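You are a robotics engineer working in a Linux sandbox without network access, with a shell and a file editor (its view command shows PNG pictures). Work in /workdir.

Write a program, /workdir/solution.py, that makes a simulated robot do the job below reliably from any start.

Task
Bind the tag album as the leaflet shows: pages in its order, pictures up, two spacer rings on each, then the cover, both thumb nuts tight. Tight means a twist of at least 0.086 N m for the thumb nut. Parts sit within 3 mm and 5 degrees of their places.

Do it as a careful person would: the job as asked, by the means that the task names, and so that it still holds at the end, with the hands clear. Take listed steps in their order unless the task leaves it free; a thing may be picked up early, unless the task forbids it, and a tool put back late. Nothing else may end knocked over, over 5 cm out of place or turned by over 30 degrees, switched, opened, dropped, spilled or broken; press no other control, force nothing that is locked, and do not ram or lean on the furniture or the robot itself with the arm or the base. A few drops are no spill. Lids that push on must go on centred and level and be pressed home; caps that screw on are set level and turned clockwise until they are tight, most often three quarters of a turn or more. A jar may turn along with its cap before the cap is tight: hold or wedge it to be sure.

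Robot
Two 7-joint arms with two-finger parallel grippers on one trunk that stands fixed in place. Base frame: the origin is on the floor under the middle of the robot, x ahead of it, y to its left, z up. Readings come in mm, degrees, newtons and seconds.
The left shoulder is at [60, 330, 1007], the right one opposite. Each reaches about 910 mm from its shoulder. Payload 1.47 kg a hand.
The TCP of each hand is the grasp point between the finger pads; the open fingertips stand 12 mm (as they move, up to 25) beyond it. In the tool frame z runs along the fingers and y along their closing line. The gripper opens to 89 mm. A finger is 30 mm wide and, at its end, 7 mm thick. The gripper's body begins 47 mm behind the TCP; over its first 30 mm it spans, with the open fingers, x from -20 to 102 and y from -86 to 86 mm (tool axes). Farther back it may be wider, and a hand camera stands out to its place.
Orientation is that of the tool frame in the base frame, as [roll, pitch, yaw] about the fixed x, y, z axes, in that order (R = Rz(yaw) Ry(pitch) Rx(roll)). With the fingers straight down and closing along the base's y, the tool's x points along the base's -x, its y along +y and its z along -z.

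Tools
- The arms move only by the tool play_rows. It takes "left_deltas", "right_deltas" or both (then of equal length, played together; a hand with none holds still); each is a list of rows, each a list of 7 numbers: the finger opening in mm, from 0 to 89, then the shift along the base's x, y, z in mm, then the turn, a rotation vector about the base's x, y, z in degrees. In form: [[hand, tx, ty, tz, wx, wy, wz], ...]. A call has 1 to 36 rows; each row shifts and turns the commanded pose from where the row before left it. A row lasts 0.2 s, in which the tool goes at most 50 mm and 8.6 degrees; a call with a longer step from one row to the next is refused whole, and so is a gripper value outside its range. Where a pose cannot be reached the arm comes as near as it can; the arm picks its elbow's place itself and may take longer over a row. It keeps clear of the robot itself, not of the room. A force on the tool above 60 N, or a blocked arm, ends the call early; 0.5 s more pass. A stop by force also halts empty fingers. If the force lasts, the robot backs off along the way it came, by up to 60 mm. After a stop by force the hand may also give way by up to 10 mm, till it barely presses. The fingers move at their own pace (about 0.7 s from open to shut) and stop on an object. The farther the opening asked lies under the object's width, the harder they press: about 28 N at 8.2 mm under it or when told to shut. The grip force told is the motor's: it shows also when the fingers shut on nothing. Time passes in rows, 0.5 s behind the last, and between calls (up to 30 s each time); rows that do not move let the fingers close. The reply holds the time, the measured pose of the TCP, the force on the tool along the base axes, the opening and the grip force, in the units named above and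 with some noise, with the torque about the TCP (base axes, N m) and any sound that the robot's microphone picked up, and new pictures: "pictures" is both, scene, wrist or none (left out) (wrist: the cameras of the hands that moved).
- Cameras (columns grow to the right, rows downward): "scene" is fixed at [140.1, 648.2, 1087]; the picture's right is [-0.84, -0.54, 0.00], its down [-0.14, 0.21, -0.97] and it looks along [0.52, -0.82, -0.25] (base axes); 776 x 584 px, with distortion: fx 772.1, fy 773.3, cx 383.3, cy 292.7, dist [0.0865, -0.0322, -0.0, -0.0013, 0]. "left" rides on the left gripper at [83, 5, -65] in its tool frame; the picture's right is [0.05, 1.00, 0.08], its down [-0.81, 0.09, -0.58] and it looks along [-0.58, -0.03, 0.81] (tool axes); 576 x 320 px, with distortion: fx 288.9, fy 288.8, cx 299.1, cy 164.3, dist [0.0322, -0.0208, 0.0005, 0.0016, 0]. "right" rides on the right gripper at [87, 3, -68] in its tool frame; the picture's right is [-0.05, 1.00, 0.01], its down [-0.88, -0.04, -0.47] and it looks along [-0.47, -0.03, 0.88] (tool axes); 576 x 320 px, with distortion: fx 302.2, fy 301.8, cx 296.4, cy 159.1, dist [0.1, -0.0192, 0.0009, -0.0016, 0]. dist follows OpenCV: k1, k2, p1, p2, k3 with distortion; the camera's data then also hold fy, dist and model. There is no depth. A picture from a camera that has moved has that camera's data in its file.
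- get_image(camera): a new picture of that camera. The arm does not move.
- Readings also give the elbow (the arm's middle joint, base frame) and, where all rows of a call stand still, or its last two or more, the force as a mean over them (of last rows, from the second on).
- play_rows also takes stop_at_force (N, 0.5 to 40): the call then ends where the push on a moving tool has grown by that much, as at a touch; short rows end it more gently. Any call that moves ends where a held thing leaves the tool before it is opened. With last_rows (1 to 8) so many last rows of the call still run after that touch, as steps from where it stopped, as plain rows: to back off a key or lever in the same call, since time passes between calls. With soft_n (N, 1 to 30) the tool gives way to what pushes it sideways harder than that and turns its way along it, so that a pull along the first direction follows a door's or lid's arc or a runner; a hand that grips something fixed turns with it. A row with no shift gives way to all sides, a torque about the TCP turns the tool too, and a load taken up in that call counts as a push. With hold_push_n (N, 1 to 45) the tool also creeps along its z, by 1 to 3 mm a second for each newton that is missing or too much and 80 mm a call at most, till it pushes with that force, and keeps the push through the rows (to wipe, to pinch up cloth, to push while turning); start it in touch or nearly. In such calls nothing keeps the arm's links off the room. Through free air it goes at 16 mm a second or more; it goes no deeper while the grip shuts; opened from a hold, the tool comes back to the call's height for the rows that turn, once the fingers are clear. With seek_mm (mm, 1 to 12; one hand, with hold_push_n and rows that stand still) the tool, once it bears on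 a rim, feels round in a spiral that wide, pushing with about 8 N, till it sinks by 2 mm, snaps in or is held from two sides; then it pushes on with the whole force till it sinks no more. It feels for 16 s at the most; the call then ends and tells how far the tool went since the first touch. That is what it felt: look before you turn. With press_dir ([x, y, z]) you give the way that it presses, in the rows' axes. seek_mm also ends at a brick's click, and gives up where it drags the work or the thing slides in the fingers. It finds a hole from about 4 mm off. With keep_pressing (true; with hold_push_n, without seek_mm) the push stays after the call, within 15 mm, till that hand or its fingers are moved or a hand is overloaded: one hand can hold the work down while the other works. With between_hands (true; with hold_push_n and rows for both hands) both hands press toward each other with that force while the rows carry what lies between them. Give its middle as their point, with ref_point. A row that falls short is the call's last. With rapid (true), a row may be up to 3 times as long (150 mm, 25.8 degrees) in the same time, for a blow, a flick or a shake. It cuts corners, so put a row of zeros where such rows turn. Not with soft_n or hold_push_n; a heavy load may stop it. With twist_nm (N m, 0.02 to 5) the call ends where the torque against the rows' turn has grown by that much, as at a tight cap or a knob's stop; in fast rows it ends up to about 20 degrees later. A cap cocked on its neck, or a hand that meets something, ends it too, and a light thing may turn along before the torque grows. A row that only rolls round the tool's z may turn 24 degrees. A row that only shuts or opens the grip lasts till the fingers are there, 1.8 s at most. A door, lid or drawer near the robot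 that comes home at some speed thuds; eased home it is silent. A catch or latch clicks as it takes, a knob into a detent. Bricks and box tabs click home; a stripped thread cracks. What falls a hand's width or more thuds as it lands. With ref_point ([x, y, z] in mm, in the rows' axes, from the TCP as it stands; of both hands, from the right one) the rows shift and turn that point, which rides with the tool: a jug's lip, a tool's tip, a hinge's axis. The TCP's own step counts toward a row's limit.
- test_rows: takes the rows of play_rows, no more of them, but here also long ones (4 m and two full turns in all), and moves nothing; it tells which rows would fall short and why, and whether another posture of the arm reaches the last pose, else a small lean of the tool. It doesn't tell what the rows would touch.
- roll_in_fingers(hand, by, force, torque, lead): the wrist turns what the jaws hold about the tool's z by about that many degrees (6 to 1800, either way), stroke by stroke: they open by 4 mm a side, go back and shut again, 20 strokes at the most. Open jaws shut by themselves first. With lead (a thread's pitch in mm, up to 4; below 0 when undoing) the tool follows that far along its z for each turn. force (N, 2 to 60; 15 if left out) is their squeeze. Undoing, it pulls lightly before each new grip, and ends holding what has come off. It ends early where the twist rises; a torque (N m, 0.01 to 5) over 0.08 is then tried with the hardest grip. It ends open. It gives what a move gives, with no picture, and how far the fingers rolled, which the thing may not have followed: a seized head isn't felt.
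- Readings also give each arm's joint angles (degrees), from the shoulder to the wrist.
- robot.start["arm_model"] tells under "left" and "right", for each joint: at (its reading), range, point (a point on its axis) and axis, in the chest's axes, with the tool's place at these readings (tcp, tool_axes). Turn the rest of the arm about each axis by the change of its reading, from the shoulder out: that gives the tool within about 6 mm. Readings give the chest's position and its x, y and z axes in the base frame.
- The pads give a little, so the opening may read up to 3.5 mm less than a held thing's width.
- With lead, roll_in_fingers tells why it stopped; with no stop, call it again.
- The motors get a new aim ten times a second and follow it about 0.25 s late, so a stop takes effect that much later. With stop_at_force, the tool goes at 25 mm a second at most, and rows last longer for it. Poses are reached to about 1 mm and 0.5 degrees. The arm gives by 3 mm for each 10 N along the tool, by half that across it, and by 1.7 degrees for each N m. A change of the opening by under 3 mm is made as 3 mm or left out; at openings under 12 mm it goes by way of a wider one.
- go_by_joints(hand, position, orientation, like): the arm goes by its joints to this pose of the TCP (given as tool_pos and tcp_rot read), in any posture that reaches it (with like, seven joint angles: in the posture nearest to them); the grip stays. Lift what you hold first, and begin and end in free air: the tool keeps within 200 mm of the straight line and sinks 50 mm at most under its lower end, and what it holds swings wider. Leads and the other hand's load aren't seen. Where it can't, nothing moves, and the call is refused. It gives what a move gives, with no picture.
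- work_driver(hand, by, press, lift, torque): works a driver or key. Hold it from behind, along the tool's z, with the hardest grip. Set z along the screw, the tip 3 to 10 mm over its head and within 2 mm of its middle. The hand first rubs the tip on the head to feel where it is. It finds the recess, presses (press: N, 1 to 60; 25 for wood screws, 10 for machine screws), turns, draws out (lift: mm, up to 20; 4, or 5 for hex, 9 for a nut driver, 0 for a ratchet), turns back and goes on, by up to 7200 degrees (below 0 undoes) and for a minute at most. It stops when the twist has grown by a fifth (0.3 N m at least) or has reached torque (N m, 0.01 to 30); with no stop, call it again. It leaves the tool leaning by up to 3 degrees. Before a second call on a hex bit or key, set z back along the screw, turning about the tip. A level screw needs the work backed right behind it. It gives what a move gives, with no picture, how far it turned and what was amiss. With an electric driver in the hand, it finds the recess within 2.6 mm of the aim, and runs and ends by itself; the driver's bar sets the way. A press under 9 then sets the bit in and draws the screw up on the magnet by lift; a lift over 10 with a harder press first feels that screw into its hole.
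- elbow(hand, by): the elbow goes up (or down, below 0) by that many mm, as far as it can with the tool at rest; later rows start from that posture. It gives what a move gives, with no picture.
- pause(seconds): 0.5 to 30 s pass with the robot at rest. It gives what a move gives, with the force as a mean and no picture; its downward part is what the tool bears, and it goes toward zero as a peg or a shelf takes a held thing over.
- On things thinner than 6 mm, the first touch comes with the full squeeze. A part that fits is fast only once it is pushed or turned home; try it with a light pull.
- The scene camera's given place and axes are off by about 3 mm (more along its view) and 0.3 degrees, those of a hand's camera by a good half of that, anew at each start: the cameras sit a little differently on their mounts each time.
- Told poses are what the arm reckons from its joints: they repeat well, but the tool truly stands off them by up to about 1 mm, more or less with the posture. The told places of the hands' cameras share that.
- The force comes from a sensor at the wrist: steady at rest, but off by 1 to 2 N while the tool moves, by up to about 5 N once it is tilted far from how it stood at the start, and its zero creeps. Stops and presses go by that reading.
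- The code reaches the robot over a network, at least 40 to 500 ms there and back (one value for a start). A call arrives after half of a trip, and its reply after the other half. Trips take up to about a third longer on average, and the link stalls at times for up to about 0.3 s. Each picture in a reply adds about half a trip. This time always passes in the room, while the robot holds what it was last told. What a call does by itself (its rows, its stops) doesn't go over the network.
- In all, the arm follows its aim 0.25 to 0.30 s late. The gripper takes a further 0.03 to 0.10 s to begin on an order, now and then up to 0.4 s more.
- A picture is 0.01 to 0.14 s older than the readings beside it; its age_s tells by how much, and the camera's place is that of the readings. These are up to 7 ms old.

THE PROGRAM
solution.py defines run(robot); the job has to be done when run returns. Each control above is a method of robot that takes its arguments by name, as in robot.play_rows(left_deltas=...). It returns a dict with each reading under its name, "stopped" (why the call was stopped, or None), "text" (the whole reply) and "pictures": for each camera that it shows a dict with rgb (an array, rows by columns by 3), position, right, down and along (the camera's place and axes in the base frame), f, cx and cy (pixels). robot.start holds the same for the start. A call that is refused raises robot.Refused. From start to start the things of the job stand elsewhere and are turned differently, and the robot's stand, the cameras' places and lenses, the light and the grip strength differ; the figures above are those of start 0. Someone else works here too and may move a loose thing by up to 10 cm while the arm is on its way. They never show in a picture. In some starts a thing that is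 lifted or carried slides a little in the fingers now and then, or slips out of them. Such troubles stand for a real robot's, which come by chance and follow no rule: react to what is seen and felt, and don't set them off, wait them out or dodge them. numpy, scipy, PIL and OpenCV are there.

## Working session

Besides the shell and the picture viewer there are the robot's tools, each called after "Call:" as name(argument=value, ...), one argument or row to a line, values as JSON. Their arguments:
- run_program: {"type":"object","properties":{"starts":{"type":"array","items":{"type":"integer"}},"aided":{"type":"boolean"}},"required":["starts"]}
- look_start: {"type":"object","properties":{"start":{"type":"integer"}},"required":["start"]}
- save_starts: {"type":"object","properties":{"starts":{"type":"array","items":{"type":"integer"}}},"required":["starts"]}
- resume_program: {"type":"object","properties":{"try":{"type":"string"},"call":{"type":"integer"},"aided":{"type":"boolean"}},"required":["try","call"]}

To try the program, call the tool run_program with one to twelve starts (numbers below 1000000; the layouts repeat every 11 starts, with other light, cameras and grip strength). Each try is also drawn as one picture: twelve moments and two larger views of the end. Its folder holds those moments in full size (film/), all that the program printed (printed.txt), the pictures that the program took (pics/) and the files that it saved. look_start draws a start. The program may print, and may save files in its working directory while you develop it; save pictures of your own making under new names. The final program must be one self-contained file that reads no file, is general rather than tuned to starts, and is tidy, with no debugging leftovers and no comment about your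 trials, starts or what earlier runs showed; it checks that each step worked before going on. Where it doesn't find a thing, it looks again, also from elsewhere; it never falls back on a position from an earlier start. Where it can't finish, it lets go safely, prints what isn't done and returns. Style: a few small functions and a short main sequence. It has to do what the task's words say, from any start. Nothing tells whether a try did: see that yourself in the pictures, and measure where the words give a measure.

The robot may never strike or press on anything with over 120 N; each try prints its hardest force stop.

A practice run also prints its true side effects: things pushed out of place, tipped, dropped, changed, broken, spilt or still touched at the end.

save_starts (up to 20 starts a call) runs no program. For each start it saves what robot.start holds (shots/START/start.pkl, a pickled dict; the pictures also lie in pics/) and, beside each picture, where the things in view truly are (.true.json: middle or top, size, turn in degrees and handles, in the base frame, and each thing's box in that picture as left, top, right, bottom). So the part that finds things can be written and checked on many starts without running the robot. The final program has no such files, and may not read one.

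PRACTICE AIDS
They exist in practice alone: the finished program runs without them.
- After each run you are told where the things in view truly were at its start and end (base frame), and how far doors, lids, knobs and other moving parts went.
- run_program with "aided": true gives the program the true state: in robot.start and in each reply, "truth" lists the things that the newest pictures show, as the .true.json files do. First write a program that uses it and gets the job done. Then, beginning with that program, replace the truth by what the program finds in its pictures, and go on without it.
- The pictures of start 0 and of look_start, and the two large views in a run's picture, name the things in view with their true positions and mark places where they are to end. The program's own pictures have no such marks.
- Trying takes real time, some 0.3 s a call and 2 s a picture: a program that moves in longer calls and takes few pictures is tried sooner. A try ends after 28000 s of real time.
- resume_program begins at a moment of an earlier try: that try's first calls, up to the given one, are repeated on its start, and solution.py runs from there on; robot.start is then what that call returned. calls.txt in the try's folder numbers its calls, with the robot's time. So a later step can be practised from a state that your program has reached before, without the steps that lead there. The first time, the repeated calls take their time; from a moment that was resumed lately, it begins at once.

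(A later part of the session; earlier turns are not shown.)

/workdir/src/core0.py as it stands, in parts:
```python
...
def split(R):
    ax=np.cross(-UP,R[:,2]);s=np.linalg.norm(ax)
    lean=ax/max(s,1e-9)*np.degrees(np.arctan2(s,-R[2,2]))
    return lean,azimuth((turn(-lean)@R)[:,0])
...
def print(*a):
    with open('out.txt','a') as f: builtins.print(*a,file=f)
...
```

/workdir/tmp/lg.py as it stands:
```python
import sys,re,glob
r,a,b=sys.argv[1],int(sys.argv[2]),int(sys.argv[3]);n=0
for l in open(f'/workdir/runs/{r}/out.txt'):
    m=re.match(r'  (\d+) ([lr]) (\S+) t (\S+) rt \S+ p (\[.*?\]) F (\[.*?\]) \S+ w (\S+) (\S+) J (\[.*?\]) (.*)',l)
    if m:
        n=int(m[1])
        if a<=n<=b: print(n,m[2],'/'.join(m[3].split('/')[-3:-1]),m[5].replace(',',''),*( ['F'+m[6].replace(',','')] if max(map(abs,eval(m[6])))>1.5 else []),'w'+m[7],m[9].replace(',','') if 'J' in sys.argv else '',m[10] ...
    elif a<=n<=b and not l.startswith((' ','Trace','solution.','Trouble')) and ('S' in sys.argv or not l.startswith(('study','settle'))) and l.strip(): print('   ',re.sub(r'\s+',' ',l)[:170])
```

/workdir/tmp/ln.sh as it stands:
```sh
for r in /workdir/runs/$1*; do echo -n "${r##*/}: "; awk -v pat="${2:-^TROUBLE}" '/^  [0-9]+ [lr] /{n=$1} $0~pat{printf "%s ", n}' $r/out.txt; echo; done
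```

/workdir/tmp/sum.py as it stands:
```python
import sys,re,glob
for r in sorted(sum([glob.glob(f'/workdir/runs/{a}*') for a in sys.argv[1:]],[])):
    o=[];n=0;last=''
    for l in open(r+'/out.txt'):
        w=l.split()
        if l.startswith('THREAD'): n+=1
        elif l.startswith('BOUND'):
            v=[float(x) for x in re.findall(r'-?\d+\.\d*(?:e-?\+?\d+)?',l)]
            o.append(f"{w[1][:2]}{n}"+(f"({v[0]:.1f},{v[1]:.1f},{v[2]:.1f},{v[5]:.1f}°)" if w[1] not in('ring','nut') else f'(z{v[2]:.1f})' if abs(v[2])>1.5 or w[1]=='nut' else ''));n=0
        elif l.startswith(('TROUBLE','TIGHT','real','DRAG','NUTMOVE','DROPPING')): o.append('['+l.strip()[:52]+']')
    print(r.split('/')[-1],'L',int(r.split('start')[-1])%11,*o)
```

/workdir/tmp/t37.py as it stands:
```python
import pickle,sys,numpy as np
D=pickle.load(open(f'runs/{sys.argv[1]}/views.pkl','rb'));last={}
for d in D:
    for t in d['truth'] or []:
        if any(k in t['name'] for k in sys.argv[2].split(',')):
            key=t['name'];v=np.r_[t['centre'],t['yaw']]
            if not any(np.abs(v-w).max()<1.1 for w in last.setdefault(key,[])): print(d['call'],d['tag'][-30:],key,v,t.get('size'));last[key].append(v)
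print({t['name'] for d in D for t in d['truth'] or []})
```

Call:
run_program(
  starts=[7,11,12,13,14,15,16,17,19,20,21],
  aided=true,
)

```text
start 7: the program ran to its end; ended at 1584 s after 744 calls; force stops 0; side effects: none; picture: runs/022_start7/film.png
truly, at the start (base frame, mm): blue page middle [657.0, -167.0, 757.0], turned 81.0 degrees; spacer ring middle [587.0, 50.0, 760.0], turned 80.0 degrees; spacer ring middle [593.0, 88.0, 760.0], turned 88.0 degrees; orange page middle [747.0, 366.0, 757.0], turned 77.0 degrees; spacer ring middle [598.0, 127.0, 760.0], turned 75.0 degrees; spacer ring middle [601.0, 165.0, 760.0], turned 87.0 degrees; purple page middle [656.0, 369.0, 757.0], turned 84.0 degrees; spacer ring middle [541.0, 17.0, 760.0], turned 79.0 degrees; spacer ring middle [545.0, 55.0, 760.0], turned -84.0 degrees; yellow page middle [573.0, 369.0, 757.0], turned 78.0 degrees; spacer ring middle [550.0, 93.0, 760.0], turned -81.0 degrees; spacer ring middle [556.0, 133.0, 760.0], turned 78.0 degrees; red page middle [574.0, -160.0, 757.0], turned 79.0 degrees; spacer ring middle [561.0, 171.0, 760.0], turned -99.0 degrees; spacer ring middle [566.0, 210.0, 760.0], turned 80.0 degrees; front cover middle [736.0, -173.0, 756.0], turned -110.0 degrees
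truly, at the end (base frame, mm): blue page middle [721.0, 82.0, 762.0], turned -91.0 degrees; orange page middle [721.0, 82.0, 769.0], turned -92.0 degrees; purple page middle [721.0, 82.0, 776.0], turned -91.0 degrees; yellow page middle [721.0, 82.0, 783.0], turned -91.0 degrees; red page middle [721.0, 83.0, 790.0], turned -91.0 degrees; front cover middle [719.0, 82.0, 796.0], turned -93.0 degrees; thumb nut middle [704.0, 146.0, 806.0], turned 153.0 degrees; thumb nut middle [741.0, 145.0, 806.0], turned 164.0 degrees; page rest middle [660.0, 362.0, 748.0], turned -89.0 degrees; page rest middle [660.0, -174.0, 748.0], turned -94.0 degrees
Trouble: the nut is not in the hand
The album is bound.

start 11: the program ran to its end; ended at 1539 s after 684 calls; force stops 0; side effects: none; picture: runs/022_start11/film.png
truly, at the start (base frame, mm): blue page middle [751.0, 69.0, 758.0], turned 53.0 degrees; spacer ring middle [580.0, -154.0, 761.0], turned 109.0 degrees; spacer ring middle [582.0, -116.0, 761.0], turned -96.0 degrees; orange page middle [632.0, -461.0, 758.0], turned 87.0 degrees; spacer ring middle [583.0, -76.0, 761.0], turned 71.0 degrees; spacer ring middle [585.0, -37.0, 761.0], turned -75.0 degrees; purple page middle [726.0, -460.0, 758.0], turned -86.0 degrees; spacer ring middle [535.0, -192.0, 761.0], turned 76.0 degrees; spacer ring middle [537.0, -154.0, 761.0], turned 96.0 degrees; yellow page middle [677.0, 128.0, 758.0], turned 39.0 degrees; spacer ring middle [538.0, -115.0, 761.0], turned -86.0 degrees; spacer ring middle [540.0, -74.0, 761.0], turned 106.0 degrees; red page middle [616.0, 174.0, 758.0], turned 41.0 degrees; spacer ring middle [541.0, -35.0, 761.0], turned -104.0 degrees; spacer ring middle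 [542.0, 3.0, 761.0], turned 94.0 degrees; front cover middle [808.0, -458.0, 757.0], turned -90.0 degrees
truly, at the end (base frame, mm): blue page middle [712.0, -156.0, 763.0], turned -96.0 degrees; orange page middle [711.0, -156.0, 770.0], turned -97.0 degrees; purple page middle [709.0, -156.0, 777.0], turned -97.0 degrees; yellow page middle [710.0, -156.0, 784.0], turned -97.0 degrees; red page middle [710.0, -156.0, 791.0], turned -97.0 degrees; front cover middle [709.0, -156.0, 797.0], turned -98.0 degrees; thumb nut middle [700.0, -92.0, 807.0], turned 56.0 degrees; thumb nut middle [736.0, -96.0, 807.0], turned -154.0 degrees; page rest middle [719.0, -467.0, 749.0], turned -88.0 degrees
The album is bound.

start 12: the program ran to its end; ended at 1307 s after 548 calls; force stops 0; side effects: none; picture: runs/022_start12/film.png
truly, at the start (base frame, mm): blue page middle [576.0, 296.0, 753.0], turned 97.0 degrees; spacer ring middle [636.0, -55.0, 756.0], turned 117.0 degrees; spacer ring middle [629.0, -16.0, 756.0], turned -49.0 degrees; orange page middle [576.0, -280.0, 753.0], turned -84.0 degrees; spacer ring middle [621.0, 23.0, 756.0], turned -89.0 degrees; spacer ring middle [614.0, 61.0, 756.0], turned -88.0 degrees; purple page middle [674.0, 313.0, 753.0], turned 90.0 degrees; spacer ring middle [601.0, -104.0, 756.0], turned 119.0 degrees; spacer ring middle [594.0, -63.0, 756.0], turned 92.0 degrees; yellow page middle [755.0, 315.0, 753.0], turned 88.0 degrees; spacer ring middle [584.0, -25.0, 756.0], turned 125.0 degrees; spacer ring middle [577.0, 13.0, 756.0], turned 111.0 degrees; red page middle [668.0, -309.0, 753.0], turned -76.0 degrees; spacer ring middle [570.0, 53.0, 756.0], turned 92.0 degrees; spacer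 ring middle [563.0, 91.0, 756.0], turned -74.0 degrees; front cover middle [757.0, -290.0, 752.0], turned -84.0 degrees
truly, at the end (base frame, mm): blue page middle [717.0, 20.0, 762.0], turned -85.0 degrees; orange page middle [716.0, 20.0, 769.0], turned -87.0 degrees; purple page middle [715.0, 20.0, 776.0], turned -87.0 degrees; yellow page middle [715.0, 20.0, 783.0], turned -87.0 degrees; spacer ring middle [738.0, 72.0, 784.0], turned -83.0 degrees; red page middle [716.0, 20.0, 790.0], turned -87.0 degrees; spacer ring middle [731.0, 88.0, 792.0], turned -69.0 degrees; front cover middle [757.0, -290.0, 752.0], turned -84.0 degrees; thumb nut middle [847.0, -101.0, 745.0], turned -43.0 degrees; thumb nut middle [840.0, 295.0, 745.0], turned -161.0 degrees; page rest middle [664.0, 299.0, 743.0], turned -87.0 degrees; page rest middle [669.0, -292.0, 743.0], turned -87.0 degrees
Trouble: the ring is not on the posts
Trouble: no ring is in sight
Trouble: no ring is in sight
Trouble: no ring is in sight
Trouble: no ring is in sight
Trouble: no ring is in sight
Trouble: no ring is in sight
Not done: ring, front cover, nut, nut

start 13: the program ran to its end; ended at 1630 s after 784 calls; force stops 0; side effects: none; picture: runs/022_start13/film.png
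truly, at the start (base frame, mm): blue page middle [687.0, 324.0, 749.0], turned -71.0 degrees; spacer ring middle [620.0, 33.0, 753.0], turned 89.0 degrees; spacer ring middle [628.0, 72.0, 753.0], turned 83.0 degrees; orange page middle [655.0, -257.0, 749.0], turned -93.0 degrees; spacer ring middle [636.0, 112.0, 753.0], turned -86.0 degrees; spacer ring middle [645.0, 151.0, 753.0], turned 60.0 degrees; purple page middle [775.0, 360.0, 749.0], turned 108.0 degrees; spacer ring middle [565.0, 3.0, 753.0], turned 92.0 degrees; spacer ring middle [573.0, 43.0, 753.0], turned -82.0 degrees; yellow page middle [866.0, 392.0, 749.0], turned 128.0 degrees; spacer ring middle [582.0, 82.0, 753.0], turned -101.0 degrees; spacer ring middle [590.0, 122.0, 753.0], turned 60.0 degrees; red page middle [553.0, -246.0, 749.0], turned 72.0 degrees; spacer ring middle [599.0, 161.0, 753.0], turned 84.0 degrees; spacer ring middle [607.0, 201.0, 753.0], turned 63.0 degrees; front cover middle [752.0, -251.0, 748.0], turned -83.0 degrees
truly, at the end (base frame, mm): blue page middle [737.0, 43.0, 753.0], turned -93.0 degrees; orange page middle [736.0, 43.0, 759.0], turned -93.0 degrees; purple page middle [736.0, 43.0, 766.0], turned -94.0 degrees; yellow page middle [736.0, 43.0, 772.0], turned -93.0 degrees; red page middle [737.0, 43.0, 779.0], turned -93.0 degrees; front cover middle [735.0, 43.0, 784.0], turned -94.0 degrees; thumb nut middle [723.0, 103.0, 794.0], turned 67.0 degrees; thumb nut middle [757.0, 101.0, 794.0], turned 77.0 degrees; page rest middle [653.0, -262.0, 739.0], turned -94.0 degrees; page rest middle [777.0, 351.0, 739.0], turned -70.0 degrees
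Trouble: something is in the way beside the yellow page
Trouble: the nut is not in the hand
The album is bound.

start 14: the program ran to its end; ended at 1695 s after 815 calls; force stops 0; side effects: none; picture: runs/022_start14/film.png
truly, at the start (base frame, mm): blue page middle [601.0, 383.0, 760.0], turned 113.0 degrees; spacer ring middle [614.0, 54.0, 764.0], turned 71.0 degrees; spacer ring middle [620.0, 93.0, 764.0], turned -107.0 degrees; orange page middle [677.0, 420.0, 760.0], turned -61.0 degrees; spacer ring middle [625.0, 133.0, 764.0], turned -117.0 degrees; spacer ring middle [633.0, 173.0, 764.0], turned 82.0 degrees; purple page middle [706.0, -220.0, 760.0], turned 103.0 degrees; spacer ring middle [568.0, 20.0, 764.0], turned -110.0 degrees; spacer ring middle [572.0, 61.0, 764.0], turned -113.0 degrees; yellow page middle [795.0, -200.0, 760.0], turned -92.0 degrees; spacer ring middle [578.0, 100.0, 764.0], turned 90.0 degrees; spacer ring middle [584.0, 139.0, 764.0], turned 83.0 degrees; red page middle [751.0, 445.0, 760.0], turned -65.0 degrees; spacer ring middle [593.0, 180.0, 764.0], turned -80.0 degrees; spacer ring middle [599.0, 220.0, 764.0], turned -108.0 degrees; front cover middle [885.0, -201.0, 759.0], turned -92.0 degrees
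truly, at the end (base frame, mm): blue page middle [733.0, 98.0, 770.0], turned -73.0 degrees; orange page middle [733.0, 98.0, 777.0], turned -73.0 degrees; spacer ring middle [696.0, 157.0, 771.0], turned -116.0 degrees; purple page middle [733.0, 98.0, 785.0], turned -73.0 degrees; spacer ring middle [695.0, 157.0, 801.0], turned -129.0 degrees; yellow page middle [733.0, 98.0, 792.0], turned -73.0 degrees; spacer ring middle [695.0, 157.0, 793.0], turned 96.0 degrees; red page middle [733.0, 98.0, 800.0], turned -73.0 degrees; spacer ring middle [696.0, 157.0, 786.0], turned -76.0 degrees; spacer ring middle [696.0, 157.0, 779.0], turned 0.0 degrees; front cover middle [732.0, 97.0, 806.0], turned -75.0 degrees; thumb nut middle [695.0, 157.0, 817.0], turned -8.0 degrees; thumb nut middle [732.0, 168.0, 816.0], turned -138.0 degrees; page rest middle [690.0, 405.0, 751.0], turned -65.0 degrees; page rest middle [728.0, -204.0, 751.0], turned -89.0 degrees
Trouble: the nut is not on the posts
The album is bound.

start 15: the program ran to its end; ended at 1654 s after 665 calls; force stops 0; side effects: none; picture: runs/022_start15/film.png
truly, at the start (base frame, mm): blue page middle [761.0, 217.0, 745.0], turned -83.0 degrees; spacer ring middle [609.0, -104.0, 749.0], turned -108.0 degrees; spacer ring middle [618.0, -67.0, 749.0], turned 96.0 degrees; orange page middle [605.0, -278.0, 745.0], turned 92.0 degrees; spacer ring middle [626.0, -29.0, 749.0], turned -108.0 degrees; spacer ring middle [634.0, 7.0, 749.0], turned 90.0 degrees; purple page middle [690.0, -305.0, 745.0], turned 93.0 degrees; spacer ring middle [558.0, -132.0, 749.0], turned 89.0 degrees; spacer ring middle [567.0, -94.0, 749.0], turned -111.0 degrees; yellow page middle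 [665.0, 236.0, 745.0], turned 100.0 degrees; spacer ring middle [576.0, -57.0, 749.0], turned -90.0 degrees; spacer ring middle [584.0, -19.0, 749.0], turned -84.0 degrees; red page middle [580.0, 261.0, 745.0], turned 87.0 degrees; spacer ring middle [594.0, 18.0, 749.0], turned -97.0 degrees; spacer ring middle [602.0, 56.0, 749.0], turned 67.0 degrees; front cover middle [786.0, -364.0, 744.0], turned -125.0 degrees
truly, at the end (base frame, mm): blue page middle [732.0, -70.0, 751.0], turned -88.0 degrees; orange page middle [732.0, -70.0, 758.0], turned -88.0 degrees; purple page middle [732.0, -70.0, 765.0], turned -88.0 degrees; yellow page middle [732.0, -70.0, 771.0], turned -88.0 degrees; red page middle [733.0, -70.0, 778.0], turned -87.0 degrees; front cover middle [732.0, -70.0, 784.0], turned -88.0 degrees; thumb nut middle [712.0, -8.0, 794.0], turned -113.0 degrees; thumb nut middle [748.0, -7.0, 794.0], turned 164.0 degrees; page rest middle [686.0, -311.0, 736.0], turned -106.0 degrees; page rest middle [668.0, 233.0, 736.0], turned -102.0 degrees
The album is bound.

start 16: the program ran to its end; ended at 1896 s after 878 calls; force stops 0; side effects: none; picture: runs/022_start16/film.png
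truly, at the start (base frame, mm): blue page middle [562.0, -367.0, 758.0], turned 70.0 degrees; spacer ring middle [617.0, -138.0, 762.0], turned 84.0 degrees; spacer ring middle [619.0, -96.0, 762.0], turned -100.0 degrees; orange page middle [817.0, 201.0, 758.0], turned 82.0 degrees; spacer ring middle [619.0, -51.0, 762.0], turned 103.0 degrees; spacer ring middle [620.0, -10.0, 762.0], turned 73.0 degrees; purple page middle [753.0, -387.0, 758.0], turned 70.0 degrees; spacer ring middle [575.0, -180.0, 762.0], turned -85.0 degrees; spacer ring middle [575.0, -137.0, 762.0], turned 94.0 degrees; yellow page middle [716.0, 188.0, 758.0], turned 99.0 degrees; spacer ring middle [577.0, -94.0, 762.0], turned -102.0 degrees; spacer ring middle [579.0, -51.0, 762.0], turned 99.0 degrees; red page middle [621.0, 184.0, 758.0], turned 97.0 degrees; spacer ring middle [581.0, -9.0, 762.0], turned -82.0 degrees; spacer ring middle [581.0, 35.0, 762.0], turned -100.0 degrees; front cover middle [658.0, -397.0, 757.0], turned -106.0 degrees
truly, at the end (base frame, mm): blue page middle [727.0, -84.0, 767.0], turned -87.0 degrees; orange page middle [726.0, -83.0, 774.0], turned -86.0 degrees; purple page middle [726.0, -83.0, 782.0], turned -86.0 degrees; yellow page middle [727.0, -83.0, 789.0], turned -86.0 degrees; red page middle [727.0, -83.0, 796.0], turned -86.0 degrees; front cover middle [726.0, -83.0, 802.0], turned -87.0 degrees; thumb nut middle [741.0, -17.0, 812.0], turned -108.0 degrees; thumb nut middle [703.0, -19.0, 812.0], turned 71.0 degrees; page rest middle [655.0, -399.0, 748.0], turned -98.0 degrees; page rest middle [682.0, 178.0, 748.0], turned -80.0 degrees
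Trouble: the yellow page is not where it should be
Trouble: the red page is not where it should be
Trouble: the nut does not sit in its place
The album is bound.

start 17: the program ran to its end; ended at 1381 s after 643 calls; force stops 0; side effects: none; picture: runs/022_start17/film.png
truly, at the start (base frame, mm): blue page middle [687.0, 297.0, 760.0], turned 42.0 degrees; spacer ring middle [614.0, -126.0, 762.0], turned 67.0 degrees; spacer ring middle [623.0, -87.0, 762.0], turned -95.0 degrees; orange page middle [680.0, -339.0, 760.0], turned 99.0 degrees; spacer ring middle [632.0, -47.0, 762.0], turned -99.0 degrees; spacer ring middle [641.0, -6.0, 762.0], turned 76.0 degrees; purple page middle [614.0, 337.0, 760.0], turned -128.0 degrees; spacer ring middle [563.0, -158.0, 762.0], turned -97.0 degrees; spacer ring middle [573.0, -117.0, 762.0], turned 93.0 degrees; yellow page middle [767.0, 252.0, 760.0], turned -122.0 degrees; spacer ring middle [582.0, -78.0, 762.0], turned 68.0 degrees; spacer ring middle [591.0, -37.0, 762.0], turned -120.0 degrees; red page middle [593.0, -311.0, 760.0], turned -92.0 degrees; spacer ring middle [600.0, 3.0, 762.0], turned 59.0 degrees; spacer ring middle [608.0, 43.0, 762.0], turned 82.0 degrees; front cover middle [756.0, -391.0, 759.0], turned -105.0 degrees
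truly, at the end (base frame, mm): blue page middle [732.0, -18.0, 765.0], turned -91.0 degrees; spacer ring middle [715.0, 45.0, 773.0], turned 83.0 degrees; orange page middle [732.0, -18.0, 772.0], turned -90.0 degrees; spacer ring middle [715.0, 45.0, 766.0], turned -122.0 degrees; purple page middle [732.0, -18.0, 778.0], turned -91.0 degrees; spacer ring middle [715.0, 45.0, 793.0], turned -132.0 degrees; yellow page middle [732.0, -18.0, 785.0], turned -90.0 degrees; spacer ring middle [714.0, 45.0, 786.0], turned 37.0 degrees; red page middle [732.0, -18.0, 792.0], turned -90.0 degrees; spacer ring middle [715.0, 45.0, 779.0], turned 38.0 degrees; front cover middle [732.0, -18.0, 798.0], turned -91.0 degrees; thumb nut middle [751.0, 44.0, 808.0], turned 20.0 degrees; thumb nut middle [715.0, 45.0, 808.0], turned 158.0 degrees; page rest middle [681.0, -339.0, 750.0], turned -102.0 degrees; page rest middle [683.0, 290.0, 750.0], turned -120.0 degrees
The album is bound.

start 19: the program ran to its end; ended at 1866 s after 724 calls; force stops 0; side effects: none; picture: runs/022_start19/film.png
truly, at the start (base frame, mm): blue page middle [672.0, -186.0, 761.0], turned -76.0 degrees; spacer ring middle [598.0, -13.0, 766.0], turned 98.0 degrees; spacer ring middle [594.0, 22.0, 766.0], turned -93.0 degrees; orange page middle [673.0, 367.0, 761.0], turned 88.0 degrees; spacer ring middle [589.0, 60.0, 766.0], turned 113.0 degrees; spacer ring middle [584.0, 97.0, 766.0], turned 117.0 degrees; purple page middle [548.0, 388.0, 761.0], turned 102.0 degrees; spacer ring middle [558.0, -57.0, 766.0], turned 90.0 degrees; spacer ring middle [554.0, -19.0, 766.0], turned 108.0 degrees; yellow page middle [583.0, -224.0, 761.0], turned 109.0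 degrees; spacer ring middle [548.0, 16.0, 766.0], turned 76.0 degrees; spacer ring middle [544.0, 55.0, 766.0], turned -71.0 degrees; red page middle [761.0, 375.0, 761.0], turned -96.0 degrees; spacer ring middle [539.0, 92.0, 766.0], turned -69.0 degrees; spacer ring middle [534.0, 129.0, 766.0], turned 91.0 degrees; front cover middle [792.0, -162.0, 760.0], turned 91.0 degrees
truly, at the end (base frame, mm): blue page middle [718.0, 103.0, 767.0], turned -83.0 degrees; orange page middle [718.0, 104.0, 774.0], turned -83.0 degrees; spacer ring middle [692.0, 167.0, 768.0], turned 110.0 degrees; purple page middle [718.0, 104.0, 781.0], turned -83.0 degrees; yellow page middle [718.0, 104.0, 789.0], turned -83.0 degrees; red page middle [718.0, 104.0, 796.0], turned -84.0 degrees; front cover middle [717.0, 104.0, 802.0], turned -84.0 degrees; thumb nut middle [692.0, 166.0, 812.0], turned 120.0 degrees; thumb nut middle [729.0, 170.0, 812.0], turned 74.0 degrees; page rest middle [657.0, 365.0, 752.0], turned -102.0 degrees; page rest middle [699.0, -194.0, 752.0], turned -73.0 degrees
The album is bound.

start 20: the program ran to its end; ended at 1365 s after 659 calls; force stops 0; side effects: none; picture: runs/022_start20/film.png
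truly, at the start (base frame, mm): blue page middle [652.0, -453.0, 762.0], turned -124.0 degrees; spacer ring middle [617.0, -238.0, 766.0], turned 96.0 degrees; spacer ring middle [611.0, -198.0, 766.0], turned 108.0 degrees; orange page middle [672.0, 105.0, 762.0], turned 91.0 degrees; spacer ring middle [605.0, -159.0, 766.0], turned 112.0 degrees; spacer ring middle [598.0, -119.0, 766.0], turned -76.0 degrees; purple page middle [844.0, 114.0, 762.0], turned -74.0 degrees; spacer ring middle [580.0, -284.0, 766.0], turned 100.0 degrees; spacer ring middle [574.0, -245.0, 766.0], turned 90.0 degrees; yellow page middle [570.0, -430.0, 762.0], turned 52.0 degrees; spacer ring middle [567.0, -205.0, 766.0], turned -89.0 degrees; spacer ring middle [561.0, -166.0, 766.0], turned -58.0 degrees; red page middle [758.0, 112.0, 762.0], turned -77.0 degrees; spacer ring middle [555.0, -127.0, 766.0], turned 86.0 degrees; spacer ring middle [548.0, -88.0, 766.0], turned -83.0 degrees; front cover middle [725.0, -497.0, 761.0], turned -114.0 degrees
truly, at the end (base frame, mm): blue page middle [702.0, -138.0, 767.0], turned -94.0 degrees; orange page middle [702.0, -137.0, 773.0], turned -95.0 degrees; purple page middle [702.0, -138.0, 780.0], turned -95.0 degrees; yellow page middle [702.0, -138.0, 787.0], turned -95.0 degrees; red page middle [703.0, -138.0, 794.0], turned -94.0 degrees; front cover middle [702.0, -138.0, 799.0], turned -95.0 degrees; thumb nut middle [725.0, -79.0, 809.0], turned -28.0 degrees; thumb nut middle [690.0, -76.0, 809.0], turned 21.0 degrees; page rest middle [649.0, -455.0, 753.0], turned -107.0 degrees; peg board middle [586.0, -182.0, 757.0], turned -81.0 degrees
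The album is bound.

start 21: the program ran to its end; ended at 1768 s after 820 calls; force stops 0; side effects: none; picture: runs/022_start21/film.png
truly, at the start (base frame, mm): blue page middle [589.0, 358.0, 750.0], turned 121.0 degrees; spacer ring middle [654.0, -15.0, 754.0], turned -92.0 degrees; spacer ring middle [647.0, 27.0, 754.0], turned 120.0 degrees; orange page middle [748.0, -181.0, 750.0], turned 108.0 degrees; spacer ring middle [639.0, 69.0, 754.0], turned -57.0 degrees; spacer ring middle [632.0, 112.0, 754.0], turned 88.0 degrees; purple page middle [753.0, 419.0, 750.0], turned 103.0 degrees; spacer ring middle [616.0, -65.0, 754.0], turned -84.0 degrees; spacer ring middle [609.0, -23.0, 754.0], turned 80.0 degrees; yellow page middle [653.0, -195.0, 750.0], turned 102.0 degrees; spacer ring middle [602.0, 20.0, 754.0], turned -73.0 degrees; spacer ring middle [595.0, 62.0, 754.0], turned 91.0 degrees; red page middle [667.0, 386.0, 750.0], turned 110.0 degrees; spacer ring middle [587.0, 105.0, 754.0], turned -68.0 degrees; spacer ring middle [580.0, 147.0, 754.0], turned 97.0 degrees; front cover middle [836.0, -137.0, 749.0], turned -64.0 degrees
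truly, at the end (base frame, mm): blue page middle [728.0, 88.0, 756.0], turned -84.0 degrees; spacer ring middle [702.0, 150.0, 764.0], turned -91.0 degrees; spacer ring middle [702.0, 150.0, 757.0], turned 108.0 degrees; orange page middle [728.0, 87.0, 763.0], turned -84.0 degrees; purple page middle [728.0, 87.0, 770.0], turned -84.0 degrees; yellow page middle [727.0, 87.0, 777.0], turned -84.0 degrees; red page middle [727.0, 87.0, 784.0], turned -84.0 degrees; front cover middle [727.0, 87.0, 790.0], turned -84.0 degrees; thumb nut middle [739.0, 153.0, 800.0], turned 147.0 degrees; thumb nut middle [702.0, 149.0, 800.0], turned 70.0 degrees; page rest middle [672.0, 383.0, 741.0], turned -71.0 degrees; page rest middle [742.0, -195.0, 741.0], turned -86.0 degrees
Trouble: the red page is not in the hand
Trouble: the front cover is not in the hand
Trouble: something is in the way beside the front cover
The album is bound.
```

```bash
cd /workdir; python tmp/sum.py 022 | sed -E 's/ ri1//g; s/\([-0-9.]+,[-0-9.]+,[-0-9.]+,([-0-9.]+°)\)/(\1)/g'; sh tmp/ln.sh 022
```

```text
022_start11 L 0 [NUTMOVE 0] bl1(-0.2°) or1(0.3°) pu1(0.1°) ye2(-0.2°) re1(0.2°) [DRAG fr [-25.  -1.] 24] fr4(-0.1°) [TIGHT 35:0.1@54 36:slip 37:0.1@13 38] nu2(z-1.1) [TIGHT 29:0.1@68 30:slip 31:0.1@70 32] nu2(z-1.8) [real 6319.319400548935 cpu 36.398066893]
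022_start12 L 1 bl1(1.6°) or1(-0.1°) pu1(-0.4°) ye1(0.0°) [TROUBLE the ring is not on the posts] ri3 re1(0.2°) [TROUBLE no ring is in sight] [TROUBLE no ring is in sight] [TROUBLE no ring is in sight] [TROUBLE no ring is in sight] [TROUBLE no ring is in sight] [TROUBLE no ring is in sight] [real 1087.901376247406 cpu 58.681819097]
022_start13 L 2 [NUTMOVE 180] [NUTMOVE 90] [NUTMOVE 0] bl1(0.1°) or1(0.1°) pu1(-0.4°) [DRAG ye [-23.  -9.] 50] [NUTMOVE relay] [TROUBLE something is in the way beside the yellow pa] [NUTMOVE relay] ye1(0.2°) re1(0.0°) fr1(0.0°) [TROUBLE the nut is not in the hand] [TIGHT 24:0.1@54 25:0.16@46 26] nu2(z0.1) [NUTMOVE 90] [TIGHT 23:0.1@97 24:0.16@8 25] nu2(z-0.5) [real 5187.083706140518 cpu 53.47325148]
022_start14 L 3 [NUTMOVE 0] bl3(-0.1°) or2(-0.0°) [NUTMOVE relay] pu1(0.1°) ri2 [NUTMOVE relay] ye1(0.1°) re2(-0.2°) [DRAG fr [-25.  -0.] 50] [DRAG fr [-25.  -0.] 40] [DRAG fr [-25.  -0.] 30] [NUTMOVE relay] fr2(0.3°) [TIGHT 26:0.1@46 27:0.16@60 28] nu2(z-1.0) [TIGHT 25:0.1@58 26:0.16@57 27] [TROUBLE the nut is not on the posts] [TIGHT 0:0.1@9 1:0.16@55 2] nu2(z-1.2) [real 5499.379805088043 cpu 49.928991796]
022_start15 L 4 [NUTMOVE 0] bl3(-0.1°) or1(-0.1°) pu1(0.2°) ye1(-0.1°) re1(-0.1°) fr1(0.3°) [TIGHT 16:0.1@32 17:slip 35:0.1@21 36:0.16@21 37] nu2(z0.2) [TIGHT 26:0.1@40 27:0.16@41 28] nu3(z-2.2) [real 6769.193201780319 cpu 34.177576866]
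022_start16 L 5 bl1(-0.1°) [DRAG ye [-4. -1.] 25] [DRAG or [-25.  -4.] 28] [DRAG re [-11.  -2.] 25] [TROUBLE the yellow page is not where it should be] [DRAG ye [-15.  -2.] 25] [DRAG or [-25.  -4.] 23] [TROUBLE the red page is not where it should be] [NUTMOVE relay] or1(0.5°) pu1(0.0°) ye2(0.1°) re1(0.2°) fr1(0.1°) [TIGHT 39:0.1@37 40:0.16@16 41] nu2(z-0.1) [TIGHT 1:0.1@62 2:slip 33:0.1@20 34:0.16@56 35] nu2(z-4.6) [TROUBLE the nut does not sit in its place] [TIGHT 0:0.1@1 1:0.16@4 2] nu0(z0.0) [real 6497.791730880737 cpu 60.475261836]
022_start17 L 6 [NUTMOVE 0] bl1(0.0°) or1(0.1°) pu1(-0.3°) ri3 ye1(0.0°) re1(-0.2°) fr1(-0.1°) [TIGHT 35:0.1@1 36:0.16@87 37] nu2(z-0.1) [TIGHT 23:0.1@51 24:slip 25:0.1@6 26] nu2(z-0.7) [real 5773.778206348419 cpu 33.140648622]
022_start19 L 8 [NUTMOVE 180] bl3(-0.1°) ri2 or2(-0.3°) ri2 pu3(-0.2°) ye1(-0.4°) ri3 ri3 re2(-0.5°) [NUTMOVE relay] fr1(0.1°) [NUTMOVE 90] [TIGHT 26:0.1@99 27:slip 28:0.1@4 29] nu2(z-1.9) [TIGHT 25:0.1@5 26:slip 27:0.1@4 28] nu2(z-2.9) [real 6785.72562456131 cpu 38.341780446]
022_start20 L 9 [NUTMOVE 0] bl1(0.5°) ri3 or1(-0.1°) pu1(0.0°) ye1(0.0°) re1(0.0°) fr1(-0.0°) [TIGHT 31:0.1@65 32:slip 33:0.1@21 34] nu2(z-0.1) [TIGHT 26:0.1@38 27:slip 28:0.1@7 29] nu2(z-0.7) [real 6137.524568319321 cpu 34.794470259]
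022_start21 L 10 bl3(0.1°)(z1.5) or1(0.2°) ri2 pu1(0.6°) ye1(0.0°) ri2 ri2 [TROUBLE the red page is not in the hand] re1(0.1°) ri2 [DRAG fr [-25.  -1.] 34] [TROUBLE the front cover is not in the hand] [TROUBLE something is in the way beside the front cov] [DRAG fr [-25.  -1.] 29] [DRAG fr [-25.  -2.] 25] fr1(-0.6°) [TIGHT 31:0.1@25 32:slip 33:0.1@30 34] nu2(z-1.1) [TIGHT 29:0.1@6 30:slip 31:0.1@100 32] nu2(z-2.9) [real 7255.929077386856 cpu 59.901504716]
022_start7 L 7 [NUTMOVE 180] [NUTMOVE 180] [NUTMOVE 90] bl3(0.1°) or1(-0.4°) pu2(0.6°) ye2(-0.2°) ri3 re1(0.3°) fr1(-0.1°) [TROUBLE the nut is not in the hand] [TIGHT 16:0.1@1 17:slip 29:0.1@100 30:slip 31:0.1@4 3] nu2(z-0.1) [TIGHT 27:0.1@95 28:slip 29:0.1@4 30] nu2(z-1.6) [real 7118.3922691345215 cpu 43.329530174]
022_start11: 
022_start12: 283 403 436 464 492 520 548 
022_start13: 307 524 
022_start14: 749 
022_start15: 
022_start16: 136 192 809 
022_start17: 
022_start19: 
022_start20: 
022_start21: 343 471 510 
022_start7: 483 
```

```bash
cd /workdir; cat tmp/tr.py; python tmp/lg.py 022_start12 268 284; python tmp/t37.py 022_start12 "ring" | tail -12 | cut -c1-150
```

```text
import pickle,numpy as np,sys,glob
for run in sorted(sum([glob.glob(f'/workdir/runs/{a}*') for a in sys.argv[1:]],[])):
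    V=pickle.load(open(f'{run}/views.pkl','rb'))
    hist={};print(run[14:])
    fin={t['name']:t for v in V for t in v['truth'] or []}
    if 'blue page' not in fin: continue
    b=np.array(fin['blue page']['centre'])
    for i,v in enumerate(V):
        for t in v['truth'] or []:
            n=t['name'];p=np.array(t['centre'])
            if 'ring' in n or np.linalg.norm((p-b)[:2])>20 or ('thread' in v['tag'] and n not in hist): continue
            s='%d,%d,%d°%s'%(*(p-b)[:2],t['yaw']-fin['blue page']['yaw'],'t%d'%t['tilt'] if t['tilt'] else '')
            if not hist.get(n) or hist[n][-1][1]!=s: hist.setdefault(n,[]).append((i,s))
    for n,h in hist.items(): print('  ',n[:6],*[f'{i}:{s}' for i,s in (h if len(h)<8 else h[:3]+h[-4:])])
268 l study/look [661.7 31.0 856.1] w16.3  
269 l study/look [682.8 109.8 856.3] w16.3  
    refit yellow page 0.79 [ 1.08 -6.32 2.65] [-2.97 -0.7 -0.02] [98, 99] [719.67 18.91 781.8 ] 
    posts 0.288620341907848 [-0.06 -0.1 -0.04] [716.58 85.37 811.14] 91.37224934605906 [-3.1 -0.7] 
270 l probe/settle [734.9 82.9 844.5] w16.3  
271 l probe/settle [734.6 83.1 840.5] w16.3  
272 l probe/settle [734.0 86.4 841.2] w16.3  
273 l probe/settle [734.3 85.9 841.0] w16.3  
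274 l probe/feel [734.9 85.7 828.9] w16.3  STOP row
    THREAD ring 0 -0.8 
275 l probe/settle [734.0 86.5 844.6] w16.3  
276 l probe/settle [734.3 86.8 840.4] w16.3  
277 l probe/feel [735.6 86.9 828.5] w16.3  STOP row
    THREAD ring [1.1 0. 0. ] -1.2 
    lower 15.767917521370578 13.767917521370578 [ 0.79 -0.99 19.85] 
278 l lower_home/feel [735.5 86.8 828.5] w16.3  STOP row
279 l lower_home/release [734.9 86.4 828.7] w25.5  
280 l release/rise [734.9 86.4 844.0] w25.5  
281 l release/rise [735.1 86.5 861.7] w25.5  
282 l study/look [721.2 138.6 860.5] w25.5  
283 l study/look [660.3 68.1 860.3] w25.5  
    refit ring 0.44 [ 0.05 -0.13 -5.42] [-0. 0. -0.] [100, 101] [737.05 86.02 779.7 ] 
    TROUBLE the ring is not on the posts 
    <run_path>.Trouble: the ring is not on the posts 
284 l let_go/release [660.4 68.1 860.3] w34.3  
377 fetch/thread/probe/look spacer ring [729.  88. 770. 172.] [17.0, 17.0, 5.0]
377 fetch/thread/probe/look spacer ring [692.  86. 770. -89.] [17.0, 17.0, 5.0]
377 fetch/thread/probe/look spacer ring [692.  85. 777. 112.] [17.0, 17.0, 5.0]
377 fetch/thread/probe/look spacer ring [730.  89. 777.   4.] [17.0, 17.0, 5.0]
377 fetch/thread/probe/look spacer ring [737.  73. 785. -83.] [17.0, 17.0, 5.0]
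377 fetch/thread/probe/look spacer ring [730.  88. 785. 102.] [17.0, 17.0, 5.0]
377 fetch/thread/probe/look spacer ring [692.  86. 785.  29.] [17.0, 17.0, 5.0]
393 thread/aim_at_posts/study/look spacer ring [645.  95. 834. -74.] [17.0, 17.0, 5.0]
394 thread/aim_at_posts/study/look spacer ring [683.  17. 834. -74.] [17.0, 17.0, 5.0]
402 on_posts/examine/study/look spacer ring [694.  85. 763. 107.] [17.0, 17.0, 5.0]
402 on_posts/examine/study/look spacer ring [731.  88. 792. -69.] [17.0, 17.0, 5.0]
{'blue page', 'yellow page', 'purple page', 'spacer ring', 'front cover', 'red page', 'orange page'}
```

```bash
cd /workdir; cat > tmp/tq.py <<'E'
import sys,re,glob
for r in sorted(sum([glob.glob(f'/workdir/runs/{a}*') for a in sys.argv[1:]],[])):
    o=[];prev=None
    for l in open(r+'/out.txt'):
        m=re.match(r'  (\d+) ([lr]) (\S+) t (\S+) rt \S+ p (\[.*?\]) F (\[.*?\]) (\S+) w (\S+) (\S+) J (\[.*?\]) (.*)',l)
        if m and 'resists' in m[3]:
            o.append((m[1],float(m[7]),m[9],'!' if 'STOP' in m[11] else ''))
        elif l.startswith('TIGHT'):
            print(r.split('/')[-1][4:],o[-1][0],'grip',o[-1][2],' '.join(f'{100*t:.0f}{s}' for _,t,_,s in o[::-2][::-1][-22:]));o=[]
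E
python tmp/tq.py 022; for r in 015_start6 016_start6 017_start6; do echo == $r; awk '/DEV HARNESS/{f=1} f' runs/$r/solution.py | grep -n "roll_in" | cut -c1-200; grep -c roll_in runs/$r/calls.txt; done
```

```text
start11 552 grip 23.8 6 10 9 5 8 9 6 9 8 6 6 6 6 9 8 8 10 11 16 8! 18 5!
start11 668 grip 23.6 6 6 4 7 5 4 4 4 7 5 4 6 3 4 4 4 5 6 5 9! 15 15!
start13 650 grip 25.1 -4 -3 -4 -7 -4 -6 -7 -6 -5 -5 -6 -3 -5 -6 -3 -4 -7 -5 -3 -3 -3! -2!
start13 768 grip 26.2 -4 -4 -4 -4 -4 -5 -6 -4 -6 -6 -5 -6 -3 -3 -4 -3 -4 -6 -5 -3 -1! -1!
start14 633 grip 25.6 5 3 5 2 5 3 1 3 2 4 3 1 5 3 4 4 6 6 1 12 -3! 3!
start14 738 grip 24.1 7 3 4 5 6 4 6 6 7 6 5 5 4 3 3 4 2 2 2 4 2! 1!
start14 799 grip 24.8 6! 2!
start15 542 grip 23.8 4 -5! -1 -3 -2 1 1 -1 -2 -2 0 3 -3 -2 3 -1 0 0 3 8 -4! -4!
start15 649 grip 23.4 -1 -3 0 -4 -3 -2 -3 1 -3 -3 -3 0 -4 -2 -3 -3 -4 -3 -3 -4 -4! -4!
start16 675 grip 23.8 -1 3 -1 0 -2 -1 -1 -4 -2 1 -4 -2 -4 -2 -1 0 1 -2 5 3 -5! -9!
start16 798 grip 27.9 2 -1 1 0 -3 1 0 -1 -1 -2 -1 0 -2 1 1 -2 -2 1 -1 4 -5! -5!
start16 862 grip 24.9 -3!
start17 526 grip 23.3 -1 0 0 1 -1 1 0 -2 0 0 3 5 13 4 7 10 7 8 4 5 -1 -3!
start17 627 grip 23.1 -2 -1 -2 -3 1 -3 0 -1 -1 -2 0 -2 0 0 0 1 -1 -1 2 -2! 14 -3!
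start19 595 grip 26.9 -1 0 -2 -2 -1 -2 1 -2 -2 0 -1 -2 -1 0 -3 -2 0 1 4 -3! 15 2!
start19 708 grip 27.9 0 1 -1 -1 2 0 0 -1 -1 -2 -1 -1 1 0 -2 -1 0 -1 4 -2! 14 -3!
start20 529 grip 23.4 3 3 1 0 2 1 -2 3 0 0 2 2 2 3 1 3 2 4 9 2! 12 4!
start20 643 grip 26.3 1 1 2 2 4 3 2 1 4 1 3 4 2 3 2 4 4 3 4 0! 13 1!
start21 690 grip 27.5 4 2 4 4 3 5 7 5 5 5 5 4 5 5 3 4 3 6 6 5! 1 6!
start21 804 grip 22.4 4 4 4 5 5 4 4 5 5 4 5 5 3 5 5 4 5 3 13 6! 19 16!
start7 617 grip 21.4 0 0 1 -1 0 1 4 4 2 4 2 2 3 2 3 3 5 3 6 13! 19 -4!
start7 728 grip 20.8 6 4 4 4 7 3 6 4 3 6 4 6 3 4 2 6 5 4 2 5! 23 0!
== 015_start6
0
== 016_start6
0
== 017_start6
0
```

```bash
cd /workdir; f(){ awk -v a=$2 -v b=$3 '/^  [0-9]+ [lr] /{if($1>=a&&$1<=b) print}' runs/$1/out.txt | sed -E 's/^  ([0-9]+) . \S*\/(\S+)\/play t \S+ rt \S+ p (\[[^]]*\]) F (\[[^]]*\]) (\S+) w (\S+) (\S+) J \[[^]]*\] ?(STOP)?.*/\1 \3 \4 T\5 w\6 \7 \8/' | tr -d ',' | paste - -; echo; }; f 022_start17 494 527; f 022_start17 616 628; python tmp/tr.py 022 | grep -v "thumb\|page r\|peg" | cut -c1-130 | grep "start\|front\|blue"
```

```text
494 [753.5 44.6 833.1] [-0.6 1.3 0.6] T0.01 w16.8 27.7 	495 [752.6 43.2 832.5] [-1.4 -2.3 0.5] T-0.01 w16.8 28.0 
496 [753.8 45.1 834.2] [-0.3 2.8 1.5] T0.0 w16.8 23.1 	497 [752.6 43.1 833.4] [-0.8 -2.1 1.4] T-0.02 w16.8 23.3 
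498 [753.4 44.6 833.9] [1.6 1.3 2.6] T-0.02 w16.8 23.4 	499 [752.2 42.8 833.3] [-1.2 0.0 3.9] T0.01 w16.8 23.0 
500 [753.1 44.6 831.9] [-0.1 1.5 0.1] T0.0 w16.8 24.1 	501 [752.2 43.3 831.0] [-1.4 -2.0 0.4] T-0.01 w16.8 23.5 
502 [753.6 44.8 832.4] [-0.4 2.2 1.0] T0.0 w16.8 23.8 	503 [751.7 43.1 831.7] [-0.2 -2.0 0.7] T0.0 w16.8 23.9 
504 [753.4 45.4 831.9] [0.1 2.8 0.3] T0.03 w16.8 24.2 	505 [752.0 42.2 831.4] [1.0 -2.2 0.6] T0.08 w16.8 23.6 
506 [753.2 45.2 832.0] [1.3 1.8 -0.2] T0.05 w16.8 23.8 	507 [752.8 44.0 831.7] [-1.9 -0.8 1.0] T0.11 w16.8 24.8 
508 [752.9 44.6 832.7] [-0.1 0.0 1.2] T0.13 w16.8 23.3 	509 [752.2 44.0 831.3] [-2.1 0.0 0.9] T0.04 w16.3 22.8 
510 [753.4 44.4 832.9] [-0.2 0.3 1.1] T0.04 w16.3 22.9 	511 [752.3 43.9 831.5] [-1.7 -0.7 1.4] T0.13 w16.8 24.3 
512 [753.0 44.1 832.4] [0.0 1.0 1.4] T0.07 w16.8 23.2 	513 [752.1 44.1 831.3] [-1.8 -0.4 0.9] T0.11 w16.8 23.3 
514 [753.1 43.9 832.6] [-1.9 -0.4 1.2] T0.1 w16.8 22.7 	515 [752.6 44.1 831.4] [-2.5 -1.0 1.1] T0.16 w16.8 23.1 
516 [752.8 44.3 831.5] [-1.8 -0.7 0.2] T0.07 w16.8 23.4 	517 [752.8 43.9 831.4] [0.2 -2.1 0.6] T0.16 w16.8 23.1 
518 [753.9 44.9 832.9] [1.0 1.2 1.9] T0.08 w16.8 23.2 	519 [751.9 44.3 831.4] [-2.8 -0.3 1.5] T0.14 w16.8 23.0 
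520 [753.2 44.5 832.5] [0.1 0.1 1.7] T0.04 w16.8 23.3 	521 [752.5 44.1 831.5] [-1.9 -0.5 1.0] T0.16 w16.8 22.7 
522 [752.4 43.6 832.4] [-3.5 0.2 1.2] T0.05 w16.8 23.0 	523 [752.7 44.0 831.4] [-2.3 -1.1 1.3] T0.16 w16.8 23.8 
524 [752.9 44.3 831.1] [-0.1 0.5 0.1] T-0.01 w16.8 23.7 	525 [753.0 44.5 831.1] [-0.8 1.1 0.9] T-0.04 w16.3 23.9 STOP
526 [753.2 42.8 833.1] [-0.9 0.2 -0.7] T-0.03 w16.8 23.3 STOP	527 [753.0 42.8 833.2] [-0.2 0.4 0.6] T0.0 w25.6 0.0 

616 [717.5 45.4 835.1] [-2.1 2.0 1.9] T-0.02 w16.8 27.0 	617 [716.9 44.0 834.4] [-0.6 -1.6 1.1] T-0.01 w16.8 27.5 
618 [717.3 45.3 834.8] [-1.4 2.1 1.4] T-0.02 w16.3 24.7 	619 [717.3 44.2 834.2] [-2.3 -0.8 1.1] T-0.01 w16.3 24.1 
620 [717.1 44.6 834.2] [-2.9 -0.2 2.1] T0.0 w16.8 24.0 	621 [717.1 44.4 833.4] [-2.9 -0.8 1.6] T0.02 w16.8 23.9 
622 [717.1 44.8 833.4] [-2.4 0.8 1.4] T0.01 w16.8 27.7 	623 [717.2 44.1 833.3] [-1.8 0.3 0.6] T-0.02 w16.8 27.4 STOP
624 [717.7 45.4 833.9] [1.7 0.5 1.6] T0.01 w16.3 22.7 	625 [716.9 44.8 832.7] [-2.5 -1.0 1.3] T0.14 w16.8 23.2 
626 [717.3 45.1 833.3] [0.4 0.1 0.2] T0.03 w16.8 22.6 	627 [717.1 45.4 833.3] [-0.6 1.3 0.6] T-0.03 w16.8 23.1 STOP
628 [717.1 44.7 833.5] [-0.2 0.1 0.4] T-0.02 w25.6 0.0 	

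022_start11
   blue p 41:0,-2,0° 85:-1,-2,0° 111:0,-1,-1° 142:-1,-1,0° 152:0,-2,-1° 156:-1,0,0° 164:0,0,0°
   front  144:-3,-1,-2° 152:-2,-2,-2° 156:-2,0,-1° 168:-3,0,-2°
022_start12
   blue p 37:4,9,-2° 55:4,8,-2° 62:4,7,-2° 93:4,6,-2° 100:1,2,0° 144:0,1,0° 151:0,0,0°
022_start13
   blue p 49:2,3,0° 61:1,3,0° 67:1,2,1° 158:1,1,1° 177:1,2,1° 218:0,1,0° 230:0,0,0°
   front  178:0,2,1° 218:-1,1,1° 230:-1,0,0° 234:-2,0,-1°
022_start14
   blue p 43:2,2,-3° 108:2,1,-3° 165:1,1,-3° 173:2,1,-3° 189:0,0,0°
   front  157:9,-7,-74° 163:1,1,-3°t5 165:2,1,-3° 173:3,1,-3° 177:2,1,-3° 189:-1,0,-1° 219:-1,-1,-2°
022_start15
   blue p 43:0,-1,0° 49:0,0,0° 61:-1,-2,0° 146:0,-1,0° 150:-1,-1,0° 158:1,0,0° 162:0,0,0°
   front  138:0,-2,0° 146:0,-1,1° 150:1,-1,1° 158:2,0,0° 162:0,0,0°
022_start16
   blue p 37:6,-4,-1° 43:7,-4,-1° 132:6,-4,-1° 221:4,-4,1° 229:4,-3,0° 233:1,-1,1° 263:0,0,0°
   front  209:3,-3,-1° 217:4,-3,-1° 221:4,-3,1° 229:4,-2,0° 233:0,0,1° 263:-1,1,0°
022_start17
   blue p 41:1,0,0° 59:1,-1,0° 72:2,-1,0° 136:1,1,0° 144:1,0,0° 156:2,0,0° 160:0,0,0°
   front  136:1,0,1° 144:1,0,0° 156:2,0,0° 160:0,0,0°
022_start19
   blue p 43:0,0,0°
   front  146:1,1,0° 162:0,2,-1° 174:-1,1,-1°
022_start20
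   blue p 41:0,-1,0° 72:0,0,0° 91:0,-1,0° 144:0,-2,0° 148:0,1,0° 156:1,1,0° 160:0,0,0°
   front  136:0,-1,0° 144:1,-1,0° 148:0,1,0° 156:1,1,-1° 160:0,0,-1°
022_start21
   blue p 39:-1,-1,0° 236:0,0,0°
   front  224:0,-1,0° 236:-1,-1,0°
022_start7
   blue p 51:0,0,0° 63:1,0,0° 76:0,0,0° 184:1,-1,0° 188:0,0,-1° 196:1,0,0° 200:0,0,0°
   front  148:0,0,-1° 188:0,0,-2° 196:0,1,-1° 200:-2,0,-2°
```

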